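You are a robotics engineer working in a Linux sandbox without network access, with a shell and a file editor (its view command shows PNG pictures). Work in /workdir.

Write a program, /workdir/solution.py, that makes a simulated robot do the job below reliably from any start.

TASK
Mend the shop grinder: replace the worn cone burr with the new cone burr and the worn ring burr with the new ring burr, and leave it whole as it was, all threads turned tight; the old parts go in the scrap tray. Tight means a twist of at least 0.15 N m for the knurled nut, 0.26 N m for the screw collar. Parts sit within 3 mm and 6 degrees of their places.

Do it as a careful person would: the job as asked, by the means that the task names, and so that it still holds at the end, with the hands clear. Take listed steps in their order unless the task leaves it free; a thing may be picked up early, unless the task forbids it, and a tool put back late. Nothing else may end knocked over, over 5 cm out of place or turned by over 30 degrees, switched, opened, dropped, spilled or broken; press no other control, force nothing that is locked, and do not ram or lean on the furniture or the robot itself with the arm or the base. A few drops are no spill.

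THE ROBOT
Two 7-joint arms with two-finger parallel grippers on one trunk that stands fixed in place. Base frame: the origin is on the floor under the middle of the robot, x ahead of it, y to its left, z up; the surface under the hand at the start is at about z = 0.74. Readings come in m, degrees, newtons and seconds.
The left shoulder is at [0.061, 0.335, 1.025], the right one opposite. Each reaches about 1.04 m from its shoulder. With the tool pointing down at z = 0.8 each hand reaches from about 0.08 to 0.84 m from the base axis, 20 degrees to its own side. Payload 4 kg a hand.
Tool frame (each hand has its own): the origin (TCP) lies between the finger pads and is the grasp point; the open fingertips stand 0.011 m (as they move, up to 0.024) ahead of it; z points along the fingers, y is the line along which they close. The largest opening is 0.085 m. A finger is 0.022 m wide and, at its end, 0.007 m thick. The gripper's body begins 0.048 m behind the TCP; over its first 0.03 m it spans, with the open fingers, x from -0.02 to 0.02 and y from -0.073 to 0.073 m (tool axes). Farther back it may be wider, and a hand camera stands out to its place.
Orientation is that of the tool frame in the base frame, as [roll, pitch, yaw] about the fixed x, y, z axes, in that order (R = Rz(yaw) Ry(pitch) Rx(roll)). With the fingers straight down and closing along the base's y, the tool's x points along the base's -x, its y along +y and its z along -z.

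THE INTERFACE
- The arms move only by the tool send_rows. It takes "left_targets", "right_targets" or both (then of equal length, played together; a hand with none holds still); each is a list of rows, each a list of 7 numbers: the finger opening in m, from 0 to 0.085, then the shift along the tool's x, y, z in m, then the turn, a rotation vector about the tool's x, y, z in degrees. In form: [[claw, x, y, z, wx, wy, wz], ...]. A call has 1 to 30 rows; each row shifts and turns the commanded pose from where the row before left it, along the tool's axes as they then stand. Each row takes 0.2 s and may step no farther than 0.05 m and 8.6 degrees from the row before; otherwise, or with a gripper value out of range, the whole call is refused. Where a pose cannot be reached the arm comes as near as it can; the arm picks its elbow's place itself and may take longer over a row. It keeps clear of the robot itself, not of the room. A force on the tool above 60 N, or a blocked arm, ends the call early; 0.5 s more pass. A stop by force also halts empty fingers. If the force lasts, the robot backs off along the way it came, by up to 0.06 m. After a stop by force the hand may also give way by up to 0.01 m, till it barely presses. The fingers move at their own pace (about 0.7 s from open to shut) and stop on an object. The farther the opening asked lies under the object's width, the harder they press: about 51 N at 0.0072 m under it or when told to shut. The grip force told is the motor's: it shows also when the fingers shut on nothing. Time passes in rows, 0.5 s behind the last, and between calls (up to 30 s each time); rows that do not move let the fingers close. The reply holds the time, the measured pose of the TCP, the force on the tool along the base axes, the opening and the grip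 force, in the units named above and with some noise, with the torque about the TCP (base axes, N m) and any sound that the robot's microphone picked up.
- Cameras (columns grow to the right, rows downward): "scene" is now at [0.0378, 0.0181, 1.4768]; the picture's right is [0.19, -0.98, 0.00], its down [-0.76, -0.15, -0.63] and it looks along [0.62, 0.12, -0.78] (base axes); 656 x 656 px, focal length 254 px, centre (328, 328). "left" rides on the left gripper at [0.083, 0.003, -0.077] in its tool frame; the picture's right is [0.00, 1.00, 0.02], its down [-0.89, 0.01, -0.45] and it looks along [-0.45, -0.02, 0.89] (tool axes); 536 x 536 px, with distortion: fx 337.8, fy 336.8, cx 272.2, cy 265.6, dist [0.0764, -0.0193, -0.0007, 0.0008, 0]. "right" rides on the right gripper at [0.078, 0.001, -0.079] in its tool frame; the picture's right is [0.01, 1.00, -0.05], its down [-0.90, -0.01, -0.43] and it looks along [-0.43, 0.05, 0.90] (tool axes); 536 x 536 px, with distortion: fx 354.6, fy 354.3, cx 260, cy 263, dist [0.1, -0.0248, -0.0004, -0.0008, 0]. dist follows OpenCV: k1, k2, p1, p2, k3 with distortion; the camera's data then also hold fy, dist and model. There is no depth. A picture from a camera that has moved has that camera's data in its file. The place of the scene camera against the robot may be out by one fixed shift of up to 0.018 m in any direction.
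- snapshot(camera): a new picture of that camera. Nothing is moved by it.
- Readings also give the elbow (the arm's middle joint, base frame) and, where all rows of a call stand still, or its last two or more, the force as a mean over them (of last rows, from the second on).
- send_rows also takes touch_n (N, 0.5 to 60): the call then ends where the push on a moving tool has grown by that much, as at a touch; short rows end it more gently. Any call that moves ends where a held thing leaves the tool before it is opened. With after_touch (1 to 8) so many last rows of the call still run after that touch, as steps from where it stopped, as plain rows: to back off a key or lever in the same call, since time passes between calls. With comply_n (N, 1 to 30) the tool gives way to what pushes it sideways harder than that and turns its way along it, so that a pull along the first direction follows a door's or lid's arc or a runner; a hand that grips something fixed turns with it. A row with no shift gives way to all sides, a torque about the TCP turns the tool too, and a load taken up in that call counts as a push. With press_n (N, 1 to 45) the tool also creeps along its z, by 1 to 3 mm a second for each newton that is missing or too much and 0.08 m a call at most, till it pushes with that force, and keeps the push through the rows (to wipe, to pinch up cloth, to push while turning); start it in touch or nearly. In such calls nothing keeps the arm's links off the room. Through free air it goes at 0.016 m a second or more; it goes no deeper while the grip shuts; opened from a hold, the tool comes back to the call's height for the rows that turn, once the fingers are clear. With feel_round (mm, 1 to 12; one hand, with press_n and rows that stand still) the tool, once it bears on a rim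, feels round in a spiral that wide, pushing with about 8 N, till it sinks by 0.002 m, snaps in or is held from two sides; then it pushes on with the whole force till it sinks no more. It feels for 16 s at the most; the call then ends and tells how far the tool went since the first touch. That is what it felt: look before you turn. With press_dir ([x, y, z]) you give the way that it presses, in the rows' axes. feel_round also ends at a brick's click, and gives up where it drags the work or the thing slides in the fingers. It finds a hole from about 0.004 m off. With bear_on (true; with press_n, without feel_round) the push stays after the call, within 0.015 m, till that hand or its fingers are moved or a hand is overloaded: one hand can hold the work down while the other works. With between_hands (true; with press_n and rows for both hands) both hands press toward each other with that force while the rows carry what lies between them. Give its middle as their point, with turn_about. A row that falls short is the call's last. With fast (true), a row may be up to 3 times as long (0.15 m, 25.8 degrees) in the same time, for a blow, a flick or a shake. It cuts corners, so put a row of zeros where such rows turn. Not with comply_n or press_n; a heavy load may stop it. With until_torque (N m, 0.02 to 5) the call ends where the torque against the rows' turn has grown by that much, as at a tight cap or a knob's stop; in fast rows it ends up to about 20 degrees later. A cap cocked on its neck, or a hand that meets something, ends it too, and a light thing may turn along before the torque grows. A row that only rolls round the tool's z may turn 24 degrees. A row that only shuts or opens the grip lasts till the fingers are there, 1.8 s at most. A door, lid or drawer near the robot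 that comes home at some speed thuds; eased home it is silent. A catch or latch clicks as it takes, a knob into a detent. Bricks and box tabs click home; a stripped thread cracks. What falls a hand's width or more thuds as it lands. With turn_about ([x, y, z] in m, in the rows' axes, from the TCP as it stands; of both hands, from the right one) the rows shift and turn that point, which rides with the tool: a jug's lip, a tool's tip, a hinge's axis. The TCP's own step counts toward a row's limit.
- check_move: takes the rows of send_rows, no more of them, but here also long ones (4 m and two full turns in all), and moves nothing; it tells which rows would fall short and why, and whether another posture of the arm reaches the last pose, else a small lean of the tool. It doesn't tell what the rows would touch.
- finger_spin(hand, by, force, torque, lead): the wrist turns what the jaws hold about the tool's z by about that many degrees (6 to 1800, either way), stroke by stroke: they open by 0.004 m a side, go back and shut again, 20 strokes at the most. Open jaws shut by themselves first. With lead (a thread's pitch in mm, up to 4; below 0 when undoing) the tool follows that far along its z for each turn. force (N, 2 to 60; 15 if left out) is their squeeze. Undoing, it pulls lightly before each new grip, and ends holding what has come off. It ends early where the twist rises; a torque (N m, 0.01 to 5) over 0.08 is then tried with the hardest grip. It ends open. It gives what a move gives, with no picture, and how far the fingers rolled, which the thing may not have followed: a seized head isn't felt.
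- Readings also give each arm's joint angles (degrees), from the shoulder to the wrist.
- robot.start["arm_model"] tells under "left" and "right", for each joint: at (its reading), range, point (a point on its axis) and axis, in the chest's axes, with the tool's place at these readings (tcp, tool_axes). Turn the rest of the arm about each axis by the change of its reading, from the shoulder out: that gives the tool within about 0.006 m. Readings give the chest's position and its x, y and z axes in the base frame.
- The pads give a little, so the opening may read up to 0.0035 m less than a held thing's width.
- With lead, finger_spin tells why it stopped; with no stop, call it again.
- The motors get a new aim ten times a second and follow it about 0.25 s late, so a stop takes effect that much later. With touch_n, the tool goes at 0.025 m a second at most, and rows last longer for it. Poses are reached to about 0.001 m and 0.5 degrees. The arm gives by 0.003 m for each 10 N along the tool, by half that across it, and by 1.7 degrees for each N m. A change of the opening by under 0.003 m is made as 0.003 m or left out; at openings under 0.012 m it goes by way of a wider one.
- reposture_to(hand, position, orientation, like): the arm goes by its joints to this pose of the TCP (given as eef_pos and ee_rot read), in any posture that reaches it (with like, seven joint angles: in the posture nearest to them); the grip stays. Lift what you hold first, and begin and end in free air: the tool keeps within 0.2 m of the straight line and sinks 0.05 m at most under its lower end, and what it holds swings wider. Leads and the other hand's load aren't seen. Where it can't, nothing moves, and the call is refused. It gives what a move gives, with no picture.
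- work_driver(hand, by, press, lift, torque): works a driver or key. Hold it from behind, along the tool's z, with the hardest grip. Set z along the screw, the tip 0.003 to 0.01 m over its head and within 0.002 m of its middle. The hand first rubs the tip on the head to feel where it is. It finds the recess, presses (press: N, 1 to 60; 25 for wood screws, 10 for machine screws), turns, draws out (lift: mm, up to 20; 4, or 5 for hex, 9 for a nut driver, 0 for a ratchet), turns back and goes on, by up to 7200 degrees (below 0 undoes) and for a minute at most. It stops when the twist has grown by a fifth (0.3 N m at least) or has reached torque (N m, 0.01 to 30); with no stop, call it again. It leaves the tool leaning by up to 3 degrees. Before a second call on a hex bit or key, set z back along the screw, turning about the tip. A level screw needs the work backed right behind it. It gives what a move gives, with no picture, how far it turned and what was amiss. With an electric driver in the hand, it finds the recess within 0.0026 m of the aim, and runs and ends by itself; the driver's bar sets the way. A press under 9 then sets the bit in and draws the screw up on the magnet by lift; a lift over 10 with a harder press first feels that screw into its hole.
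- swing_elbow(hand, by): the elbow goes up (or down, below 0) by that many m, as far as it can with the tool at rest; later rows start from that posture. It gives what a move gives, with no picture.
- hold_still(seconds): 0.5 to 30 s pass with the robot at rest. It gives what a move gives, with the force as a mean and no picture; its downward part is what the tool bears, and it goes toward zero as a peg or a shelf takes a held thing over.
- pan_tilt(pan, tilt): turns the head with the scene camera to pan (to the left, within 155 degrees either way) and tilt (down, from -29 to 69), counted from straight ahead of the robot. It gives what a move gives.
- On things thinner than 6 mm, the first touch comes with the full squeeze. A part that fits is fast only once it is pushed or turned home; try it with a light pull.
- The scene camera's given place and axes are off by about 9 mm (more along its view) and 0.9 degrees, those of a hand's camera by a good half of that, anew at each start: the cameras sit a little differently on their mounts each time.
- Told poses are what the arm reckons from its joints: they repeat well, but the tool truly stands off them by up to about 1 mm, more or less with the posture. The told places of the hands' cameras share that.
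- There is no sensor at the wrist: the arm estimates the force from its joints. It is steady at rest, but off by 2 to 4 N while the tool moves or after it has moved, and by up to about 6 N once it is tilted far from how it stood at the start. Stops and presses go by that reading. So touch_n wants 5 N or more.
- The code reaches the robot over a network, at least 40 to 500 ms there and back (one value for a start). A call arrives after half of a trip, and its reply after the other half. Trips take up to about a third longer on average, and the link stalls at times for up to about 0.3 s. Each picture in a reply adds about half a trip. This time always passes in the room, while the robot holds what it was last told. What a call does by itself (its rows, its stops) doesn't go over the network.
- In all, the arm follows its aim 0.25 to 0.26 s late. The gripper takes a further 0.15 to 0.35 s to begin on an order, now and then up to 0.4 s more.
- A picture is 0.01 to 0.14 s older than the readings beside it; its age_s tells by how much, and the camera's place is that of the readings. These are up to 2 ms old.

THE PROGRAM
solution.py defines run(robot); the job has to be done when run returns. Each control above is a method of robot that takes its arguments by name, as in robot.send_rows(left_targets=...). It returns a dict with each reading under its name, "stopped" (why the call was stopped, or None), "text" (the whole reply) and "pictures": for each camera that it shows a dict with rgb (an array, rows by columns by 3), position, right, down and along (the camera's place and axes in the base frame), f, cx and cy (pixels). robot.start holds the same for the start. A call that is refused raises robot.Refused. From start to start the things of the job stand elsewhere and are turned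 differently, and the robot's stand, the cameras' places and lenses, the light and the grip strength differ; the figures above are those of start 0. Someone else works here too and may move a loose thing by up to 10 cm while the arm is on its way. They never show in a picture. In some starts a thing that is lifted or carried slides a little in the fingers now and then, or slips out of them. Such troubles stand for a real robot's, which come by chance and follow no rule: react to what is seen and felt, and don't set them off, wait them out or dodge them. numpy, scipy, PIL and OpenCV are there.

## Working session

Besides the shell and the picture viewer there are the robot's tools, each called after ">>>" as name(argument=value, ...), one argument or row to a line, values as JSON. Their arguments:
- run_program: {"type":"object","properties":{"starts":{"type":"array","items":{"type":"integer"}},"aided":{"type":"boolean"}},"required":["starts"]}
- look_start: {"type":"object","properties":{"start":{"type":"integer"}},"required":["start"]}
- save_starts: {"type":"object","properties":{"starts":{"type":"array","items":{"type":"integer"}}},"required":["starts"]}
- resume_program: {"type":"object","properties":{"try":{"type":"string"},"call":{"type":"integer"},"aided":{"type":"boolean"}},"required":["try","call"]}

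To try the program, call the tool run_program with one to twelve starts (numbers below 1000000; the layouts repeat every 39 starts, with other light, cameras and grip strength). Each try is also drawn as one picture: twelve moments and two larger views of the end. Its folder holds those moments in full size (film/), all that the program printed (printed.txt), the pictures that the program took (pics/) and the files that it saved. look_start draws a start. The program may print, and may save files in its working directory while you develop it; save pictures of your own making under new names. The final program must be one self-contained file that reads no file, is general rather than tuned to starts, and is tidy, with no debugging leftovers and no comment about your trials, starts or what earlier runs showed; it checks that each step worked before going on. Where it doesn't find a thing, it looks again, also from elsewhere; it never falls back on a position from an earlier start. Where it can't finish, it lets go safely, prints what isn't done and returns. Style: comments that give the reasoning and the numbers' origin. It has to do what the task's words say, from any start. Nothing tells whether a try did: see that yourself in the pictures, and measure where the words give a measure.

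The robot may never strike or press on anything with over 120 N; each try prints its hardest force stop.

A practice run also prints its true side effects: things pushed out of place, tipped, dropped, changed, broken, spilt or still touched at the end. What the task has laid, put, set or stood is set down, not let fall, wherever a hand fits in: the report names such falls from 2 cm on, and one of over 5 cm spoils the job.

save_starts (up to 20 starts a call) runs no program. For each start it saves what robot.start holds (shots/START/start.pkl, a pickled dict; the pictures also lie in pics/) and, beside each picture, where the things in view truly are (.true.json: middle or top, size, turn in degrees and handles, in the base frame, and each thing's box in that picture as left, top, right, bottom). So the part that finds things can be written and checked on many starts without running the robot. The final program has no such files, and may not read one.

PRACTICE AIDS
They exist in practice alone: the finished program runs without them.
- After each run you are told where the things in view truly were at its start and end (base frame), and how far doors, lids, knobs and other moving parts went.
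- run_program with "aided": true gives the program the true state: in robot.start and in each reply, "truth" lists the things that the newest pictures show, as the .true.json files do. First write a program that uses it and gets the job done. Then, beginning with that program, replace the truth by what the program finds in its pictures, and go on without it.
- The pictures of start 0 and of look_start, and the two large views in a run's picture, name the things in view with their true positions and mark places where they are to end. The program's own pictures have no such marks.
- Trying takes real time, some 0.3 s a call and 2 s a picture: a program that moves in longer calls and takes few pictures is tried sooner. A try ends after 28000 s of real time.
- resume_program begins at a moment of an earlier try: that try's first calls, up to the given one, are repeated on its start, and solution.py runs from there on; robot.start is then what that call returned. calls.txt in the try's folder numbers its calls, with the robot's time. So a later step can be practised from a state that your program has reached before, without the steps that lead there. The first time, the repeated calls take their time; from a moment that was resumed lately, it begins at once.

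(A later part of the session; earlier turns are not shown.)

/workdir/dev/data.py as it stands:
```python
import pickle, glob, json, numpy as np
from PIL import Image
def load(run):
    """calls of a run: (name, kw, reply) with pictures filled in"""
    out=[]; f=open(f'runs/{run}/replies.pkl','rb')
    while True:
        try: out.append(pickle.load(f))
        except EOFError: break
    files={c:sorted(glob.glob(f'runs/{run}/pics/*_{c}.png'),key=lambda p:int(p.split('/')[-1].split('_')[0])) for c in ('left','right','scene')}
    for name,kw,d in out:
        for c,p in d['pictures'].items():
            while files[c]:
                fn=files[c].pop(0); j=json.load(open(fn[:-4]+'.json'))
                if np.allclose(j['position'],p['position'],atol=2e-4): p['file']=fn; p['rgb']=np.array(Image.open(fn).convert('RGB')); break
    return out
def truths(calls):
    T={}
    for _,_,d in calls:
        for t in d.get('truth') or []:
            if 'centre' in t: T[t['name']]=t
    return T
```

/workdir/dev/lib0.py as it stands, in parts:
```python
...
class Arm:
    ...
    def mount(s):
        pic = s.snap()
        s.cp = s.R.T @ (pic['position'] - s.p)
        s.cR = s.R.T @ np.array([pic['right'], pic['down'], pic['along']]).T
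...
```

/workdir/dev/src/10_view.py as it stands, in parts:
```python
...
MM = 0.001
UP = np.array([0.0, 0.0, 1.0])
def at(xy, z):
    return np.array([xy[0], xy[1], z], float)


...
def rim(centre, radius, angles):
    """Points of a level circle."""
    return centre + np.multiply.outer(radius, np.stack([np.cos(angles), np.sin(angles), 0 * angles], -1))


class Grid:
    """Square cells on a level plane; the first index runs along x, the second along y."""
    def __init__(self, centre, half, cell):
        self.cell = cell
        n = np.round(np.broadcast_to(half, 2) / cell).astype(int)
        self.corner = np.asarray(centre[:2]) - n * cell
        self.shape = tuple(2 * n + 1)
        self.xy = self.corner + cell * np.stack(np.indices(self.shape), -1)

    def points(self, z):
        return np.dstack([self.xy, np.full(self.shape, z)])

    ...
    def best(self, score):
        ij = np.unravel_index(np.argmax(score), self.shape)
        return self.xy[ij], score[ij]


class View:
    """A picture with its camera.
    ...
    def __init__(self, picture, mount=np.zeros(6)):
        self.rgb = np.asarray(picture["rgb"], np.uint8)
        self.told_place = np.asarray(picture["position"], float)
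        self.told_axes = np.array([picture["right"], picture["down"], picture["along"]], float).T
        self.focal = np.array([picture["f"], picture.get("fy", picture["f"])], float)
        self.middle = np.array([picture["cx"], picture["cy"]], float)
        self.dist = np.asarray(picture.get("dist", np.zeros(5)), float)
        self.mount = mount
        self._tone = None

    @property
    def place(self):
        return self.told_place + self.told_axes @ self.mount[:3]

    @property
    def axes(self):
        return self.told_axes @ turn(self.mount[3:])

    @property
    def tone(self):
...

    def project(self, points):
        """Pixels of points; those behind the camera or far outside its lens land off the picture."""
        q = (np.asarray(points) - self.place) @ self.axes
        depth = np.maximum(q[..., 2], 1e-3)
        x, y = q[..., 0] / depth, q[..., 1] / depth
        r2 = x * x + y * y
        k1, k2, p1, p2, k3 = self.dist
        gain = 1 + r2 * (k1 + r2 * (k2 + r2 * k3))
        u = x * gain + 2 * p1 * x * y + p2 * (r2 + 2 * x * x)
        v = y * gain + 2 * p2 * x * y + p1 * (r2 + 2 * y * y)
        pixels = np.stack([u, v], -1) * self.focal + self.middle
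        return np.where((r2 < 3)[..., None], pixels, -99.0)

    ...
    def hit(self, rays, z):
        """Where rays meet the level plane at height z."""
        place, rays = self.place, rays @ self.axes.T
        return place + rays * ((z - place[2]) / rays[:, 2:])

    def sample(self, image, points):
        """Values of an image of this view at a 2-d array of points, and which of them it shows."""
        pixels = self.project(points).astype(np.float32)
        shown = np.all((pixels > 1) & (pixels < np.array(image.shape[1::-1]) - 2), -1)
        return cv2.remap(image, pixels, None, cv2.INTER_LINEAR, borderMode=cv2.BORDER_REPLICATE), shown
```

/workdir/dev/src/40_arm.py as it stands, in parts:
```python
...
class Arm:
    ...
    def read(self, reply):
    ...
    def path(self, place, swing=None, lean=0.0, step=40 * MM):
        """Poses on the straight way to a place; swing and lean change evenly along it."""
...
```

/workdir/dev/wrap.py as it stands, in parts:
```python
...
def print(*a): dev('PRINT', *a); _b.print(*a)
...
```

View /workdir/pics/a.png

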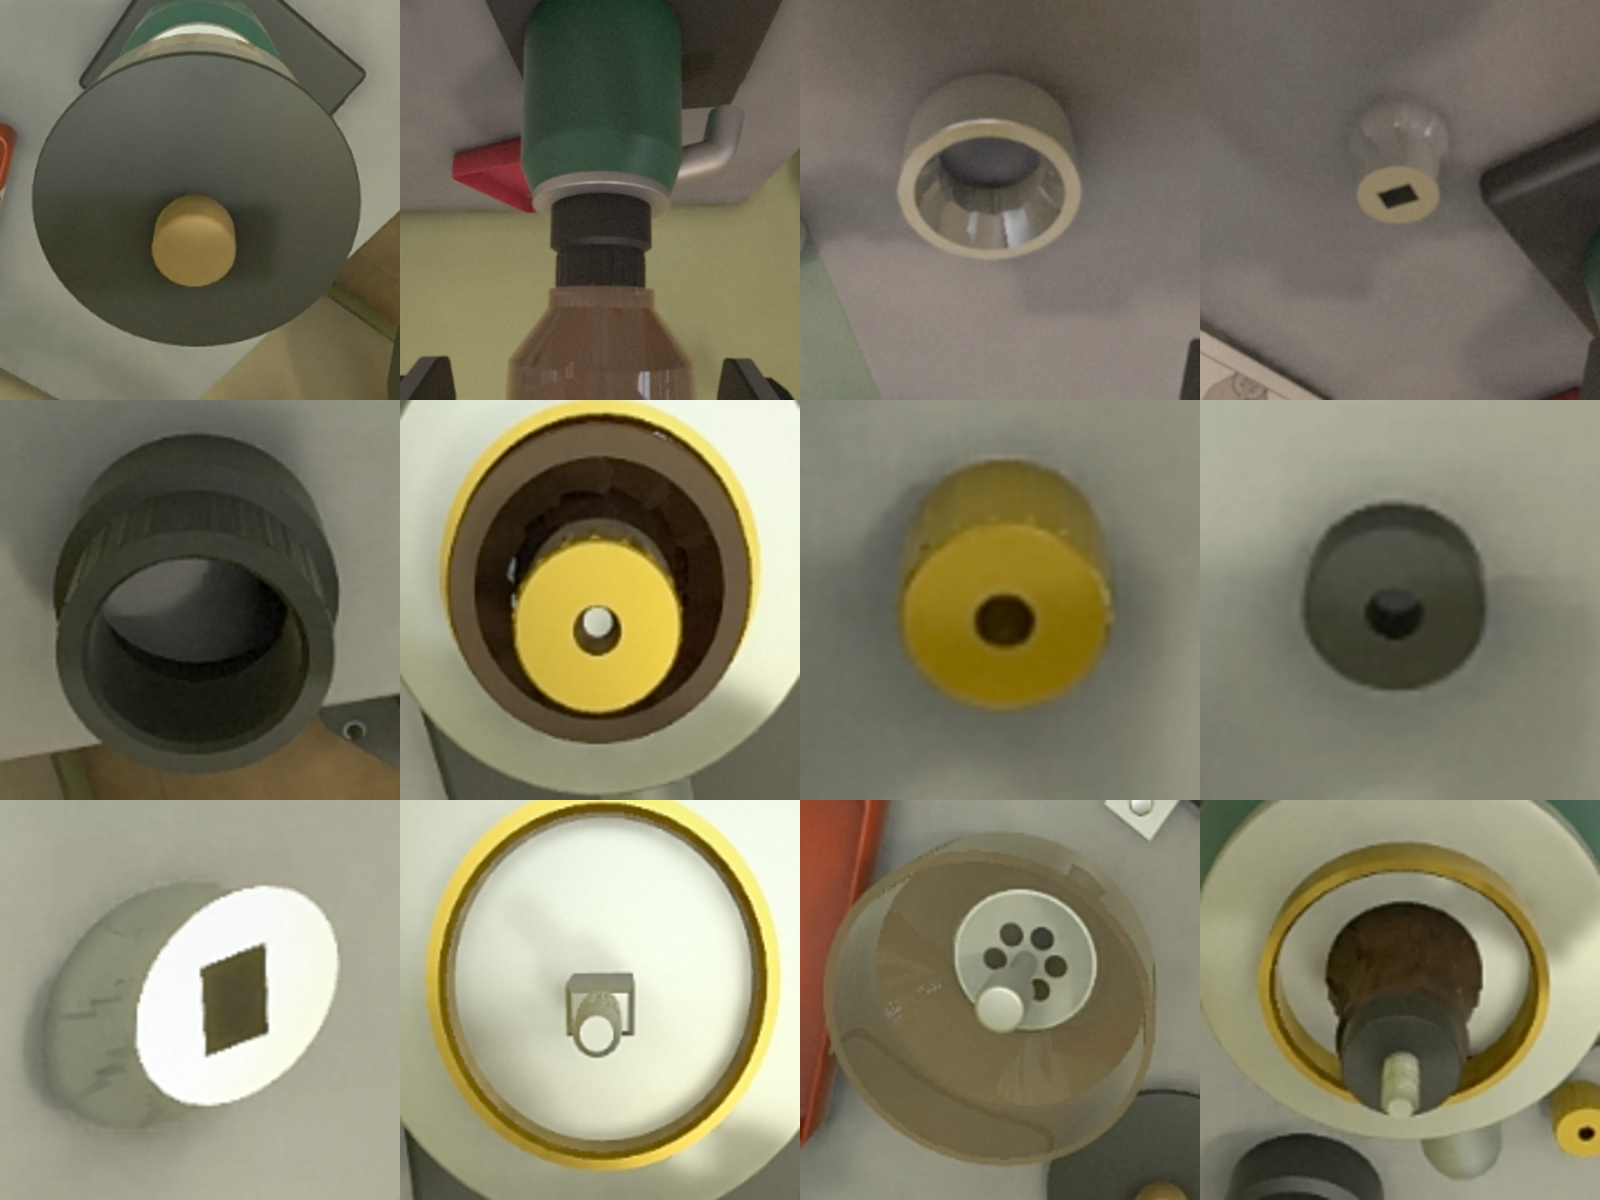

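```bash
cd /workdir && python - <<'E'
s=open('dev/src/10_view.py').read()
s=s.replace('''        self.mount = mount
        self._tone = None
''','''        self.mount = mount
        self.smooth = cv2.GaussianBlur(np.asarray(picture["rgb"], np.float32), (0, 0), 0.7)
        # Differences of the colours' logarithm do not depend on exposure or colour cast.
        self.tone = np.log(self.smooth + 12)
''').replace('''        self.rgb = np.asarray(picture["rgb"], np.uint8)
''','')
a=s.index('    @property\n    def tone'); b=s.index('    def project')
s=s[:a]+s[b:]
s=s.replace('''    def sample(self''','''    def grain(self, point):
        """Size of a pixel at a point."""
        return np.linalg.norm(point - self.place) / self.focal[0]

    def sample(self''')
open('dev/src/10_view.py','w').write(s)
E
cat > dev/src/25_round.py <<'E'


class Round:
    """An upright round part, known by its level rims.

    `rims` are (radius, height over the foot) in mm at scale 1; `bore` is the radius of a hole in
    the top. Of the rims only the stretches that bound the part in a picture are used.
    """

    def __init__(self, rims, bore=None, foot=None, scale=1.0):
        self.rims, self.bore = np.array(rims) * MM, bore and bore * MM
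        self.foot, self.scale = foot, scale
        self.traces = []

    @property
    def top(self):
        return self.foot + UP * self.scale * self.rims[:, 1].max()

    def outline(self, view):
        """Radius, height and angles of each stretch of rim that should show as an edge."""
        angles = np.arange(72) * np.pi / 36
        eye = (view.place - self.foot) / self.scale
        stretches = [(self.bore, self.rims[:, 1].max(), angles[::2])] if self.bore else []
        for radius, height in self.rims:
            points = rim(UP * height, radius, angles)
            clear = np.ones(len(angles), bool)
            for other, level in self.rims[self.rims[:, 1] != height]:
                crossing = points + (eye - points) * (level - height) / (eye[2] - height)
                clear &= np.hypot(crossing[:, 0], crossing[:, 1]) > other
            if clear.any():
                stretches.append((radius, height, angles[clear]))
        return stretches

    def match(self, view, grid):
        """For each cell, the share of the outline that has an edge along it if the part stands there."""
        total, seen, count = np.zeros(grid.shape), np.zeros(grid.shape), 0
        for radius, height, angles in self.outline(view):
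            reach = int(radius * self.scale / grid.cell) + 1
            wide = grid.widened(reach)
            tone, shown = view.sample(view.tone, wide.points(self.foot[2] + height * self.scale))
            along_x, along_y = np.gradient(tone, axis=(0, 1))
            # Doubling an edge's angle makes light-to-dark and dark-to-light alike. Steps of
            # under 4 % a pixel are grain and soft shadow.
            faint = 0.04 * min(1.0, grid.cell / view.grain(self.top))
            power = (along_x ** 2 + along_y ** 2).mean(-1) + faint ** 2
            layers = (along_x ** 2 - along_y ** 2).mean(-1), 2 * (along_x * along_y).mean(-1), power
            cells = tuple(np.round(rim(0, radius * self.scale / grid.cell, angles)[:, :2] + reach).astype(int).T)
            for layer, weights, sums in zip(layers, (np.cos(2 * angles), np.sin(2 * angles), 1), (total, total, seen)):
                kernel = np.zeros((2 * reach + 1,) * 2, np.float32)
                np.add.at(kernel, cells, weights)
                sums += cv2.filter2D(np.float32(shown * layer / power), -1, kernel)[reach:-reach, reach:-reach]
            count += len(angles)
        return total / count, seen / count

    def trace(self, views, band):
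        """Collect the strongest edge within `band` of each point of the outline."""
        self.traces = []
        for view in views:
            radii, heights, angles = np.concatenate(
                [np.broadcast_arrays(*stretch) for stretch in self.outline(view)], axis=1)
            grain = view.grain(self.top)
            offsets = np.arange(-1, 1.001, 0.02) * max(band, 2 * grain)
            outward = rim(0, 1, angles)[:, None]
            points = self.foot + self.scale * (outward * radii[:, None, None] + UP * heights[:, None, None])
            points = points + outward * offsets[:, None]
            inner, shown = view.sample(view.smooth, points - outward * grain * 0.7)
            outer, _ = view.sample(view.smooth, points + outward * grain * 0.7)
            step = ndimage.gaussian_filter1d(np.linalg.norm(outer - inner, axis=-1), 0.4 * grain / np.diff(offsets)[0])
            peak = step.argmax(1)
            good = shown.all(1) & (peak > 3) & (peak < len(offsets) - 4) & (step.max(1) > 6)
            if good.any():
                rays = view.rays(view.project(points[good, peak[good]]))
                self.traces.append((view, rays, radii[good], heights[good], len(good)))

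    def misfits(self):
        """How far the traced points lie off the outline, in pixels, view by view."""
        out = []
        for view, rays, radii, heights, _ in self.traces:
            off = view.hit(rays, self.foot[2] + self.scale * heights[:, None]) - self.foot
            out.append((np.hypot(off[:, 0], off[:, 1]) - self.scale * radii) / view.grain(self.top))
        return out

    def support(self):
        """Share of the outline that was found in its place, view by view."""
        return [np.sum(np.abs(misfit) < 0.8) / trace[-1] for misfit, trace in zip(self.misfits(), self.traces)]


def adjust(parts, views, bands, height_doubt, scale_doubt, mount=None):
    """Fit the parts' places and sizes to their edges in the views, and with them the camera's mount."""
    begin = np.concatenate([[*part.foot, part.scale] for part in parts])
    doubt = np.tile([0.02, 0.02, height_doubt, scale_doubt], len(parts))
    steps = np.zeros(len(begin))
    if mount is not None:
        # The task puts the hand cameras about 5 mm and half a degree off their told places.
        begin, doubt = np.append(begin, np.zeros(6)), np.append(doubt, [5 * MM] * 3 + [0.5] * 3)
        steps = np.append(steps, mount / doubt[-6:])

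    def misfits(steps):
        values = begin + steps * doubt
        for index, part in enumerate(parts):
            part.foot, part.scale = values[4 * index:4 * index + 3], values[4 * index + 3]
        if mount is not None:
            mount[:] = values[-6:]
        off = np.concatenate([[0.0]] + [misfit for part in parts for misfit in part.misfits()])
        # Stray edges are let go of smoothly; neighbouring points err alike, so they count for less.
        return np.append(off / np.sqrt(1 + (off / 0.7) ** 2), steps)

    for band in bands:
        for part in parts:
            part.trace(views, band)
        steps = least_squares(misfits, steps, diff_step=None, max_nfev=25).x
        misfits(steps)
E
python - <<'E'
s=open('/workdir/dev/src/10_view.py').read()
s=s.replace('''        self.cell = cell
        n =''','''        self.centre, self.half, self.cell = centre, half, cell
        n =''').replace('''    def points(self, z):''','''    def widened(self, cells):
        return Grid(self.centre, (np.array(self.shape) // 2 + cells) * self.cell, self.cell)

    def points(self, z):''').replace("self.centre, self.half, self.cell = centre, half, cell","self.centre, self.cell = centre, cell")
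open('/workdir/dev/src/10_view.py','w').write(s)
E
cat > dev/t_cal.py <<'E'
import sys,time; sys.path.insert(0,'dev')
from data import *
for f in sorted(glob.glob('dev/src/[12]*.py')): exec(open(f).read())
np.set_printoptions(precision=2,suppress=True,linewidth=200)
for run in sorted(p[5:] for p in glob.glob('runs/01[78]_*')):
    C=load(run); T=truths(C); mount=np.zeros(6); t0=time.time()
    V=[View(d['pictures']['left'],mount) for n,_,d in C if n=='snapshot' and 'left' in d['pictures']]
    g=np.array(T['hopper lid']['centre'])
    lid=Round([(52,8.5),(52,12)],foot=at(g+[.006,-.005,0],0.985),scale=1.04)
    found=[]
    for v in V[5:9]:
        grid=Grid(lid.foot,0.02,MM); best=[]
        for s in np.arange(0.9,1.25,0.02):
            lid.scale=s; best.append((*grid.best(lid.match(v,grid)[0])[::-1],s))
        sc,xy,s=max(best,key=lambda b:b[0]); found.append((v.place,at(xy,0.997)-v.place,s))
    A=[np.eye(3)-np.outer(r,r)/(r@r) for p,r,s in found]; top=np.linalg.solve(sum(A),sum(a@f[0] for a,f in zip(A,found)))
    lid.scale=np.median([s*(top[2]-p[2])/r[2] for p,r,s in found]); lid.foot=top-UP*0.012
    adjust([lid],V[5:9],[4*MM,2*MM],0.02,0.1,mount)
    adjust([lid],V[5:],[4*MM,1.5*MM],0.02,0.1,mount)
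    tz=T['new cone burr']['foot_top_z'][0]; ts=(T['hopper lid']['foot_top_z'][1]-tz)/0.267
    print(run,'lid',(lid.foot-at(g,T['hopper lid']['foot_top_z'][0]))*1000,f'{lid.scale:.3f}/{ts:.3f}',mount*[1e3,1e3,1e3,1,1,1],np.array(lid.support()))
    ring=Round([(22.9,22)],18.7,at(T['new ring burr']['centre'],tz),lid.scale); cone=Round([(11,24)],None,at(T['new cone burr']['centre'],tz),lid.scale)
    adjust([lid,ring,cone],V,[3*MM,1.5*MM,1*MM],0.02,0.1,mount)
    print('      ',*[f"{(p.foot-at(T[n]['centre'],T[n]['foot_top_z'][0]))*1000} {p.scale/ts:.3f}" for p,n in ((lid,'hopper lid'),(ring,'new ring burr'),(cone,'new cone burr'))],mount*[1e3,1e3,1e3,1,1,1],f'{np.median(np.abs(np.concatenate(lid.misfits()))):.2f} {time.time()-t0:.0f}s')
    pickle.dump((mount,lid.foot,lid.scale),open(f'runs/{run}/cal.pkl','wb'))
E
python dev/t_cal.py
```

```text
017_start0 lid [ -1.22  -0.72 -22.73] 1.050/1.000 [-0.27 -3.78 -1.35  0.03 -0.03  0.03] [0.85 0.9  0.9  0.9 ]
       [ -1.2   -0.72 -20.32] 1.051 [-0.72  0.31 -2.29] 0.993 [-1.26 -1.29  1.71] 0.855 [ 0.08 -3.42 -3.76 -0.15 -0.12 -0.07] 0.20 2s
017_start25 lid [ 0.73  0.27 -3.39] 1.145/1.064 [ 2.8   0.45 -0.44  0.46 -0.29 -0.02] [0.93 0.88 0.93 0.86]
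       [ 0.75  0.27 -3.77] 1.088 [0.49 0.63 1.04] 1.121 [2.07 1.01 4.41] 1.040 [ 2.65 -0.28 -2.25  0.3  -0.24  0.05] 0.19 2s
017_start29 lid [ 0.81 -1.35 -8.57] 0.993/1.019 [-2.6  -1.99 -1.61  0.07 -0.19 -0.06] [0.88 0.93 0.78 0.9 ]
       [ 0.84 -1.35 -3.48] 0.977 [-0.37 -0.77  1.52] 0.983 [1.27 0.45 5.02] 1.006 [-1.86  0.43 -6.64  0.04 -0.3  -0.01] 0.23 2s
017_start34 lid [ 0.52 -0.03  3.51] 1.025/1.049 [-3.8   0.16 -0.75  0.29 -0.02 -0.02] [0.88 0.93 0.9  0.94]
       [ 0.51 -0.07 -2.57] 0.989 [ 0.45  0.39 -0.33] 0.992 [ 0.66  0.2  -0.79] 1.013 [-3.18 -1.66  2.03  0.53 -0.11  0.21] 0.17 2s
018_start12 lid [0.36 0.05 0.01] 0.980/1.026 [ 5.3  -2.48  3.08 -0.32 -0.05 -0.11] [0.93 0.95 0.89 0.96 0.21]
       [ 0.38  0.06 -3.66] 0.986 [ 0.77 -0.11 -1.28] 0.996 [ 1.07 -0.   -2.15] 1.025 [ 5.51 -4.73  0.18 -0.46 -0.04 -0.19] 0.21 2s
018_start13 lid [ 0.31 -1.27 -1.69] 0.973/1.004 [ 1.18 -0.09 -5.35 -0.2   0.04  0.13] [0.9  0.88 0.88 0.88 0.97]
       [ 0.28 -1.34 -1.95] 0.991 [-0.45 -1.27 -0.45] 0.999 [ 0.41 -1.82 -1.23] 1.020 [  0.65  -0.05 -10.13  -0.24   0.2   -0.2 ] 0.14 2s
018_start14 lid [ -0.18   0.01 -19.79] 1.251/1.079 [ 0.69  4.23 -0.54  0.25  0.17  0.14] [0.88 0.84 0.81 0.83 0.11]
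       [ -0.19   0.02 -18.  ] 1.143 [-0.68  1.25  1.42] 1.112 [-1.95 -1.95 -2.57] 1.171 [-0.15  4.62  1.15  0.22  0.4   0.31] 0.18 2s
018_start15 lid [ 0.42 -0.61 -3.2 ] 1.011/1.015 [5.35 4.01 0.52 0.13 0.27 0.3 ] [0.68 0.78 0.78 0.92 1.  ]
       [ 0.35 -0.73 -2.57] 0.990 [-0.1  -0.78  0.22] 0.993 [-0.5  -0.65 -0.89] 1.014 [ 4.86  2.77  1.49 -0.25  0.39  0.24] 0.24 2s
018_start17 lid [ 0.73 -0.12 -2.82] 1.046/1.056 [-1.82 -0.97 -4.71 -0.42 -0.46 -0.36] [0.96 0.81 0.9  0.89 0.91]
       [ 0.71 -0.12 -2.6 ] 0.994 [ 0.29 -1.58  0.57] 0.997 [ 0.4  -1.44 -0.62] 1.025 [-1.98 -0.7  -5.6  -0.39 -0.4  -0.65] 0.22 2s
018_start21 lid [-0.57 -0.3  -3.09] 1.050/1.067 [-2.53  1.45  6.16 -0.71  0.4  -0.43] [0.64 0.88 0.93 0.92 0.96]
       [-0.55 -0.3  -3.41] 0.988 [-1.23  0.95 -1.18] 0.992 [-1.61  0.7  -0.89] 1.017 [-1.49  2.24  5.44 -0.45  0.07 -0.08] 0.28 2s
018_start24 lid [ 0.58 -0.13 -2.22] 1.070/1.067 [-1.41  0.19  2.57 -0.24  0.09  0.03] [0.94 0.89 0.88 0.96 0.96]
       [ 0.59 -0.13 -2.36] 0.991 [ 0.27  0.18 -0.08] 0.999 [ 0.29  0.3  -0.77] 1.031 [-0.86  0.57  4.83 -0.09 -0.07  0.34] 0.14 2s
018_start28 lid [ 0.02 -0.03 -2.15] 1.000/1.015 [ 3.17  0.97 -2.68  0.18 -0.11  0.05] [0.92 0.75 0.69 0.85 0.76]
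       [ 0.04 -0.02 -2.29] 0.988 [ 0.29 -0.65  0.43] 0.994 [ 0.9  -0.65 -0.31] 1.026 [ 3.15  1.36 -3.05  0.29 -0.11  0.18] 0.14 2s
018_start3 lid [ -0.79   0.84 -21.47] 1.148/1.052 [ 0.11  0.82  1.18  0.16 -0.1  -0.  ] [0.08 0.08 0.05 0.08 0.27]
       [ -0.13   0.37 -23.02] 1.091 [-1.08 -0.05 -0.5 ] 1.069 [-1.34 -1.16 -1.31] 1.126 [-0.81 -0.13  2.17 -0.04  0.16 -0.1 ] 0.50 2s
018_start31 lid [-0.74  1.45  0.18] 1.068/1.056 [-1.01 -2.86  4.62 -0.19  0.11 -0.31] [0.93 0.82 0.25 0.45 1.  ]
       [-0.53  1.29 -0.26] 0.986 [-0.18  1.51  1.25] 0.993 [-0.25  1.26  0.58] 1.016 [-0.49 -2.42 10.34  0.01 -0.09 -0.32] 0.28 2s
018_start35 lid [-0.63  0.63 -2.01] 1.015/1.022 [ 1.45 -1.64  6.42 -0.08  0.05 -0.12] [0.92 0.9  0.89 0.89 0.99]
       [-0.65  0.63 -1.91] 0.989 [-1.04 -0.29  0.21] 0.995 [-0.9   0.25  0.04] 1.015 [ 1.83 -1.55  7.02 -0.06 -0.05 -0.27] 0.16 2s
018_start38 lid [-1.69 -0.4   0.72] 1.013/1.034 [-0.56 -3.21  1.12 -0.39 -0.27 -0.2 ] [0.79 0.97 0.89 0.93 0.3 ]
       [-1.69 -0.39 -0.75] 0.986 [-1.19  0.51  2.45] 0.907 [-2.86  0.54  1.81] 1.008 [ 0.8  -4.13  1.41 -0.46 -0.64 -0.08] 0.16 2s
```

```bash
cd /workdir && python - <<'E'
s=open('dev/src/25_round.py').read()
a=s.index('    def match'); b=s.index('    def trace')
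s=s[:a]+'''    def match(self, view, grid):
        """For each cell, the share of the outline that has an edge along it if the part stands there."""
        total, count = np.zeros(grid.shape), 0
        pixel = view.grain(self.top) / grid.cell
        for radius, height, angles in self.outline(view):
            reach = int(radius * self.scale / grid.cell) + 1
            tone, shown = view.sample(view.tone, grid.widened(reach).points(self.foot[2] + height * self.scale))
            dx, dy = np.gradient(tone, axis=(0, 1))
            # Each edge counts against the strongest one beside it; steps of under 3 % a pixel are
            # grain and soft shadow. Doubling its angle makes light-to-dark and dark-to-light alike.
            power = ndimage.maximum_filter((dx ** 2 + dy ** 2).mean(-1), 2 * int(pixel + 1) + 1)
            doubled = ((dx + 1j * dy) ** 2).mean(-1)
            doubled *= shown / np.sqrt((power + (0.03 / max(pixel, 1)) ** 2) * (np.abs(doubled) + 1e-9))
            cells = np.round(rim(0, radius * self.scale / grid.cell, angles)[:, :2]).astype(int) + reach
            for (i, j), angle in zip(cells, angles):
                total += (doubled[i:i + grid.shape[0], j:j + grid.shape[1]] * complex(np.exp(-2j * angle))).real
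            count += len(angles)
        return total / count

'''+s[b:]
open('dev/src/25_round.py','w').write(s)
s=open('dev/t_cal.py').read()
s=s.replace("lid.match(v,grid)[0]","lid.match(v,grid)").replace("(52,8.5),(52,12)","(51.4,6.5),(51.4,9.7)").replace("0.012","0.0097").replace("0.985","0.9873").replace("(11,24)","(11.2,23.5)").replace("(22.9,22)],18.7","(22.8,22)],18.6")
open('dev/t_cal.py','w').write(s)
E
python dev/t_cal.py
```

```text
017_start0 lid [ -1.22  -0.72 -20.49] 1.062/1.000 [-0.23 -3.65 -1.33  0.07 -0.03  0.03] [0.85 0.9  0.9  0.9 ]
       [ -1.21  -0.74 -19.89] 1.076 [-0.94  0.35 -2.18] 1.005 [-1.32 -0.85  3.08] 0.874 [ 0.2  -4.75 -4.67 -0.31 -0.14 -0.01] 0.21 2s
017_start25 lid [ 0.73  0.26 -1.1 ] 1.159/1.064 [ 2.83  0.55 -0.43  0.51 -0.3  -0.02] [0.93 0.88 0.93 0.86]
       [ 0.74  0.26 -1.28] 1.097 [ 1.26  0.17 -1.01] 1.131 [2.13 0.93 4.91] 1.021 [ 2.66  0.17 -1.47  0.43 -0.24 -0.16] 0.17 1s
017_start29 lid [ 0.82 -1.35 -6.67] 1.006/1.019 [-2.61 -1.91 -1.6   0.11 -0.19 -0.06] [0.88 0.93 0.79 0.9 ]
       [ 0.84 -1.36  0.03] 1.004 [-0.24 -1.47  7.81] 0.978 [ 0.49 -2.12  0.09] 1.002 [ -2.64   1.66 -10.96   0.17  -0.07  -0.03] 0.24 2s
017_start34 lid [ 0.52 -0.03  5.69] 1.037/1.049 [-3.8   0.32 -0.73  0.34 -0.01 -0.02] [0.88 0.93 0.9  0.94]
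       [ 0.52 -0.07 -0.4 ] 1.001 [ 0.44  0.39 -0.42] 0.997 [0.65 0.2  0.2 ] 0.995 [-3.17 -1.71  2.01  0.52 -0.11  0.21] 0.18 1s
018_start12 lid [0.37 0.05 2.12] 0.994/1.026 [ 5.31 -2.18  2.69 -0.24 -0.05 -0.08] [0.93 0.95 0.88 0.96 0.22]
       [ 0.39  0.06 -1.57] 0.998 [ 0.77 -0.11 -1.38] 1.000 [ 1.07 -0.   -1.2 ] 1.007 [ 5.49 -4.77  0.18 -0.46 -0.03 -0.19] 0.21 1s
018_start13 lid [ 0.31 -1.27  0.3 ] 0.986/1.004 [ 1.23  0.02 -5.61 -0.17  0.03  0.11] [0.92 0.88 0.88 0.88 0.97]
       [ 0.28 -1.34  0.14] 1.003 [-0.45 -1.27 -0.52] 1.004 [ 0.41 -1.82 -0.28] 1.002 [  0.64  -0.08 -10.15  -0.25   0.21  -0.2 ] 0.14 1s
018_start14 lid [ -0.18   0.01 -17.45] 1.268/1.079 [ 0.66  4.09 -0.52  0.25  0.17  0.13] [0.88 0.84 0.81 0.83 0.07]
       [ -0.16   0.01 -18.75] 1.181 [0.02 1.23 2.48] 1.121 [-1.19 -1.73 -0.46] 1.157 [-0.25  3.19 -0.26  0.12  0.37  0.27] 0.19 2s
018_start15 lid [-0.65 -1.31 -8.5 ] 1.062/1.015 [ 1.22 -0.42 -0.03 -0.08  0.07 -0.01] [0.11 0.06 0.08 0.1  0.25]
       [ 0.51 -0.62 -4.03] 1.012 [ 0.33 -0.67 -1.25] 0.997 [-0.83 -2.73 -0.73] 0.968 [ 6.85  2.85  1.34  0.16 -0.31  0.2 ] 0.28 2s
018_start17 lid [ 0.73 -0.13 -0.55] 1.058/1.056 [-1.86 -0.77 -4.64 -0.38 -0.44 -0.41] [0.96 0.79 0.9  0.89 0.81]
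       [ 0.71 -0.13 -0.4 ] 1.006 [ 0.28 -1.57  0.49] 1.001 [ 0.39 -1.44  0.39] 1.007 [-1.98 -0.73 -5.63 -0.4  -0.4  -0.65] 0.22 1s
018_start21 lid [-0.57 -0.29 -0.91] 1.065/1.067 [-2.47  1.55  5.84 -0.67  0.38 -0.44] [0.64 0.88 0.93 0.92 0.96]
       [-0.55 -0.31 -1.29] 1.000 [-1.23  0.96 -1.29] 0.997 [-1.6   0.7   0.09] 0.999 [-1.5   2.16  5.43 -0.46  0.08 -0.08] 0.27 1s
018_start24 lid [ 0.59 -0.13 -0.04] 1.085/1.067 [-1.34  0.28  2.31 -0.2   0.07  0.02] [0.94 0.89 0.88 0.96 0.96]
       [ 0.6  -0.12 -0.16] 1.004 [ 0.26  0.19 -0.13] 1.004 [0.27 0.31 0.31] 1.013 [-0.86  0.51  4.78 -0.1  -0.07  0.34] 0.13 1s
018_start28 lid [ 0.02 -0.02  0.01] 1.012/1.015 [ 3.17  1.08 -2.73  0.21 -0.11  0.03] [0.92 0.75 0.69 0.85 0.76]
       [ 0.05 -0.02 -0.16] 1.000 [ 0.28 -0.64  0.38] 0.999 [ 0.9  -0.64  0.66] 1.008 [ 3.15  1.34 -3.08  0.29 -0.11  0.18] 0.14 1s
018_start3 lid [  0.39  -0.28 -16.91] 1.165/1.052 [ 1.71  2.14  0.72  0.01 -0.08 -0.08] [0.06 0.08 0.04 0.09 0.34]
       [  1.23  -0.04 -16.27] 1.106 [-0.82  0.79  2.67] 1.090 [0.8  2.55 6.17] 1.090 [ 3.28  1.55 -0.22 -0.23 -0.23  0.1 ] 0.49 2s
018_start31 lid [-0.66  1.42  2.08] 1.082/1.056 [-0.9  -2.78  4.84 -0.13  0.06 -0.33] [0.92 0.81 0.22 0.47 1.  ]
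       [-0.52  1.3   1.9 ] 0.998 [-0.18  1.51  1.15] 0.997 [-0.25  1.26  1.57] 0.998 [-0.5  -2.46 10.33  0.   -0.09 -0.32] 0.28 2s
018_start35 lid [-0.63  0.63  0.08] 1.029/1.022 [ 1.53 -1.58  6.13 -0.06  0.03 -0.13] [0.92 0.9  0.92 0.89 0.97]
       [-0.65  0.63  0.2 ] 1.002 [-1.04 -0.29  0.13] 0.999 [-0.91  0.26  1.01] 0.997 [ 1.83 -1.59  6.99 -0.06 -0.05 -0.27] 0.14 1s
018_start38 lid [-1.7  -0.4   3.09] 1.027/1.034 [-0.49 -2.89  0.65 -0.33 -0.29 -0.2 ] [0.78 0.97 0.9  0.93 0.3 ]
       [-1.68 -0.39  1.4 ] 0.999 [-1.21  0.53  2.42] 0.912 [-2.87  0.54  2.84] 0.991 [ 0.8  -4.18  1.35 -0.47 -0.64 -0.08] 0.17 2s
```

```bash
cd /workdir && cat > dev/t_cal2.py <<'E'
# truth-assisted calibration of the old survey data, for tuning the map only
import sys,time; sys.path.insert(0,'dev')
from data import *
for f in sorted(glob.glob('dev/src/[12]*.py')): exec(open(f).read())
np.set_printoptions(precision=2,suppress=True,linewidth=200)
import copy
for run in sorted(p[5:] for p in glob.glob('runs/01[78]_*')):
    C=load(run); T=truths(C); mount=np.zeros(6); t0=time.time()
    V=[View(d['pictures']['left'],mount) for n,_,d in C if n=='snapshot' and 'left' in d['pictures']]
    g=np.array(T['hopper lid']['centre']); tz=T['new cone burr']['foot_top_z'][0]; ts=(T['hopper lid']['foot_top_z'][1]-tz)/0.267
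    lid=Round([(51.4,6.5),(51.4,9.7)],foot=at(g,T['hopper lid']['foot_top_z'][0]),scale=ts)
    adjust([lid],V[5:9],[9*MM,8*MM,6*MM,4*MM,2*MM],0.0005,0.1,mount)
    adjust([lid],V,[4*MM,2*MM,1.5*MM],0.0005,0.1,mount)
    print(run,'lid',(lid.foot-at(g,T['hopper lid']['foot_top_z'][0]))*1000,f'{lid.scale/ts:.3f}',mount*[1e3,1e3,1e3,1,1,1],np.array(lid.support()))
    pickle.dump((mount,lid.foot,lid.scale),open(f'runs/{run}/cal.pkl','wb'))
E
python dev/t_cal2.py
cat > dev/src/30_bench.py <<'E'


def bare_table(view, axis):
    """Mask of the pixels that show the bare table top; `axis` is the grinder's foot."""
    tone = cv2.GaussianBlur(view.tone, (0, 0), 1.0)
    light = tone.mean(-1)
    tint = cv2.GaussianBlur(tone - light[..., None], (0, 0), 1.5)
    even = np.hypot(*np.gradient(light)) < 0.022
    # The table is what is grey, even and lighter than the fingers all around the grinder.
    pixels = np.round(view.project(Grid(axis, 0.22, 4 * MM).points(axis[2]))).astype(int).reshape(-1, 2)
    columns, rows = pixels[np.all((pixels >= 0) & (pixels < light.shape[::-1]), -1)].T
    near = np.zeros_like(even)
    near[rows, columns] = True
    near &= even & (np.linalg.norm(tint, axis=-1) < 0.3) & (light > np.percentile(light[near], 85) - 0.4)
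    off_tint = np.linalg.norm(tint - np.median(tint[near], 0), axis=-1)
    off_light = light - np.median(light[near])
    mask = even & (off_tint < 0.075) & (off_light > -0.5) & (off_light < 0.3)
    mask = cv2.morphologyEx(np.uint8(mask), cv2.MORPH_OPEN, cv2.getStructuringElement(cv2.MORPH_ELLIPSE, (11, 11)))
    labels, count = ndimage.label(mask)
    votes = np.bincount(labels[near], minlength=count + 1)
    votes[0] = 0
    return (votes > 0.3 * votes.max())[labels]
E
cat > dev/t_mask.py <<'E'
import sys,time; sys.path.insert(0,'dev')
from data import *
for f in sorted(glob.glob('dev/src/[123]*.py')): exec(open(f).read())
rows=[]
for run in sys.argv[1:]:
    C=load(run); mount,foot,scale=pickle.load(open(f'runs/{run}/cal.pkl','rb'))
    V=[View(d['pictures']['left'],mount) for n,_,d in C if n=='snapshot' and 'left' in d['pictures']]
    axis=foot-UP*0.236*scale; row=[]
    for v in V[:5]+V[7:8]:
        m=bare_table(v,axis); im=v.smooth.copy(); im[m]=im[m]*[0.7,0.8,1.3]; row.append(cv2.resize(np.clip(im,0,255).astype(np.uint8),(330,330),interpolation=cv2.INTER_AREA))
    rows.append(np.hstack(row))
Image.fromarray(np.vstack(rows)).save('pics/a.png')
E
python dev/t_mask.py 017_start25 017_start29 018_start12 018_start14 018_start28
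```

```text
017_start0 lid [-1.15 -0.7  -0.23] 0.999 [-0.23  3.75 -5.58 -0.12 -0.15  0.17] [0.58 0.28 0.35 0.85 0.81 0.9  0.9 ]
017_start25 lid [ 0.67  0.27 -0.13] 1.068 [ 2.54  1.14  2.68  0.58 -0.21 -0.11] [0.11 0.1  0.05 0.93 0.88 0.92 0.86]
017_start29 lid [ 0.78 -1.3  -0.03] 0.961 [-1.69  0.91 -1.92  0.05 -0.33  0.12] [0.04 0.19 0.1  0.86 0.95 0.76 0.9 ]
017_start34 lid [ 0.51 -0.05 -0.28] 1.002 [-2.55 -1.55  1.75  0.56 -0.29  0.22] [0.48 0.47 0.32 0.89 0.93 0.92 0.96]
018_start12 lid [ 0.34  0.07 -0.65] 0.983 [ 4.8  -3.5   2.21 -0.23  0.15 -0.18] [0.29 0.16 0.24 0.93 0.94 0.96 0.96 0.74]
018_start13 lid [ 0.34 -1.3   0.25] 0.989 [ 0.4  -0.02 -6.98 -0.19  0.26 -0.24] [0.   0.25 0.32 0.34 0.9  0.88 0.88 0.9  0.97]
018_start14 lid [-0.28  0.03  0.35] 1.074 [ 1.38  8.17  1.47 -0.19  0.3   0.04] [0.08 0.12 0.06 0.88 0.83 0.76 0.83 0.58]
018_start15 lid [ 0.42 -0.65 -0.39] 1.001 [ 4.94  3.67  1.4  -0.01  0.38  0.2 ] [0.21 0.38 0.5  0.82 0.76 0.79 0.93 1.  ]
018_start17 lid [ 0.72 -0.13 -0.1 ] 0.999 [-2.34 -0.49 -4.47 -0.36 -0.3  -0.56] [0.23 0.39 0.   0.96 0.76 0.89 0.89 0.76]
018_start21 lid [-0.61 -0.29 -0.73] 1.001 [-1.65  2.99  4.8  -0.3   0.11  0.05] [0.36 0.35 0.1  0.64 0.92 0.92 0.89 0.63]
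018_start24 lid [ 0.6  -0.13 -0.04] 1.022 [-1.46  0.21  1.33 -0.22  0.1  -0.03] [0.03 0.05 0.1  0.94 0.86 0.86 0.96 0.96]
018_start28 lid [ 0.03 -0.01 -0.04] 0.988 [ 3.53  0.92 -0.66  0.18 -0.22  0.23] [0.05 0.3  0.92 0.78 0.7  0.85 0.76]
018_start3 lid [-0.55  0.12 -0.01] 0.995 [-0.09 -0.01 -0.7  -0.06 -0.08 -0.08] [0.08 0.03 0.07 0.07 0.03 0.03 0.04 0.04]
018_start31 lid [-0.5   1.3   0.51] 1.040 [-0.74 -3.26  3.13 -0.12 -0.04 -0.43] [0.01 0.12 0.03 0.93 0.65 0.25 0.53 1.  ]
018_start35 lid [-0.63  0.62  0.08] 1.002 [ 1.72 -1.5   7.07 -0.03 -0.03 -0.27] [0.16 0.28 0.29 0.92 0.9  0.89 0.9  0.97]
018_start38 lid [-1.69 -0.4  -0.13] 1.001 [ 0.56 -4.81  2.24 -0.43 -0.55 -0.02] [0.29 0.24 0.75 0.97 0.88 0.93 0.22]
```

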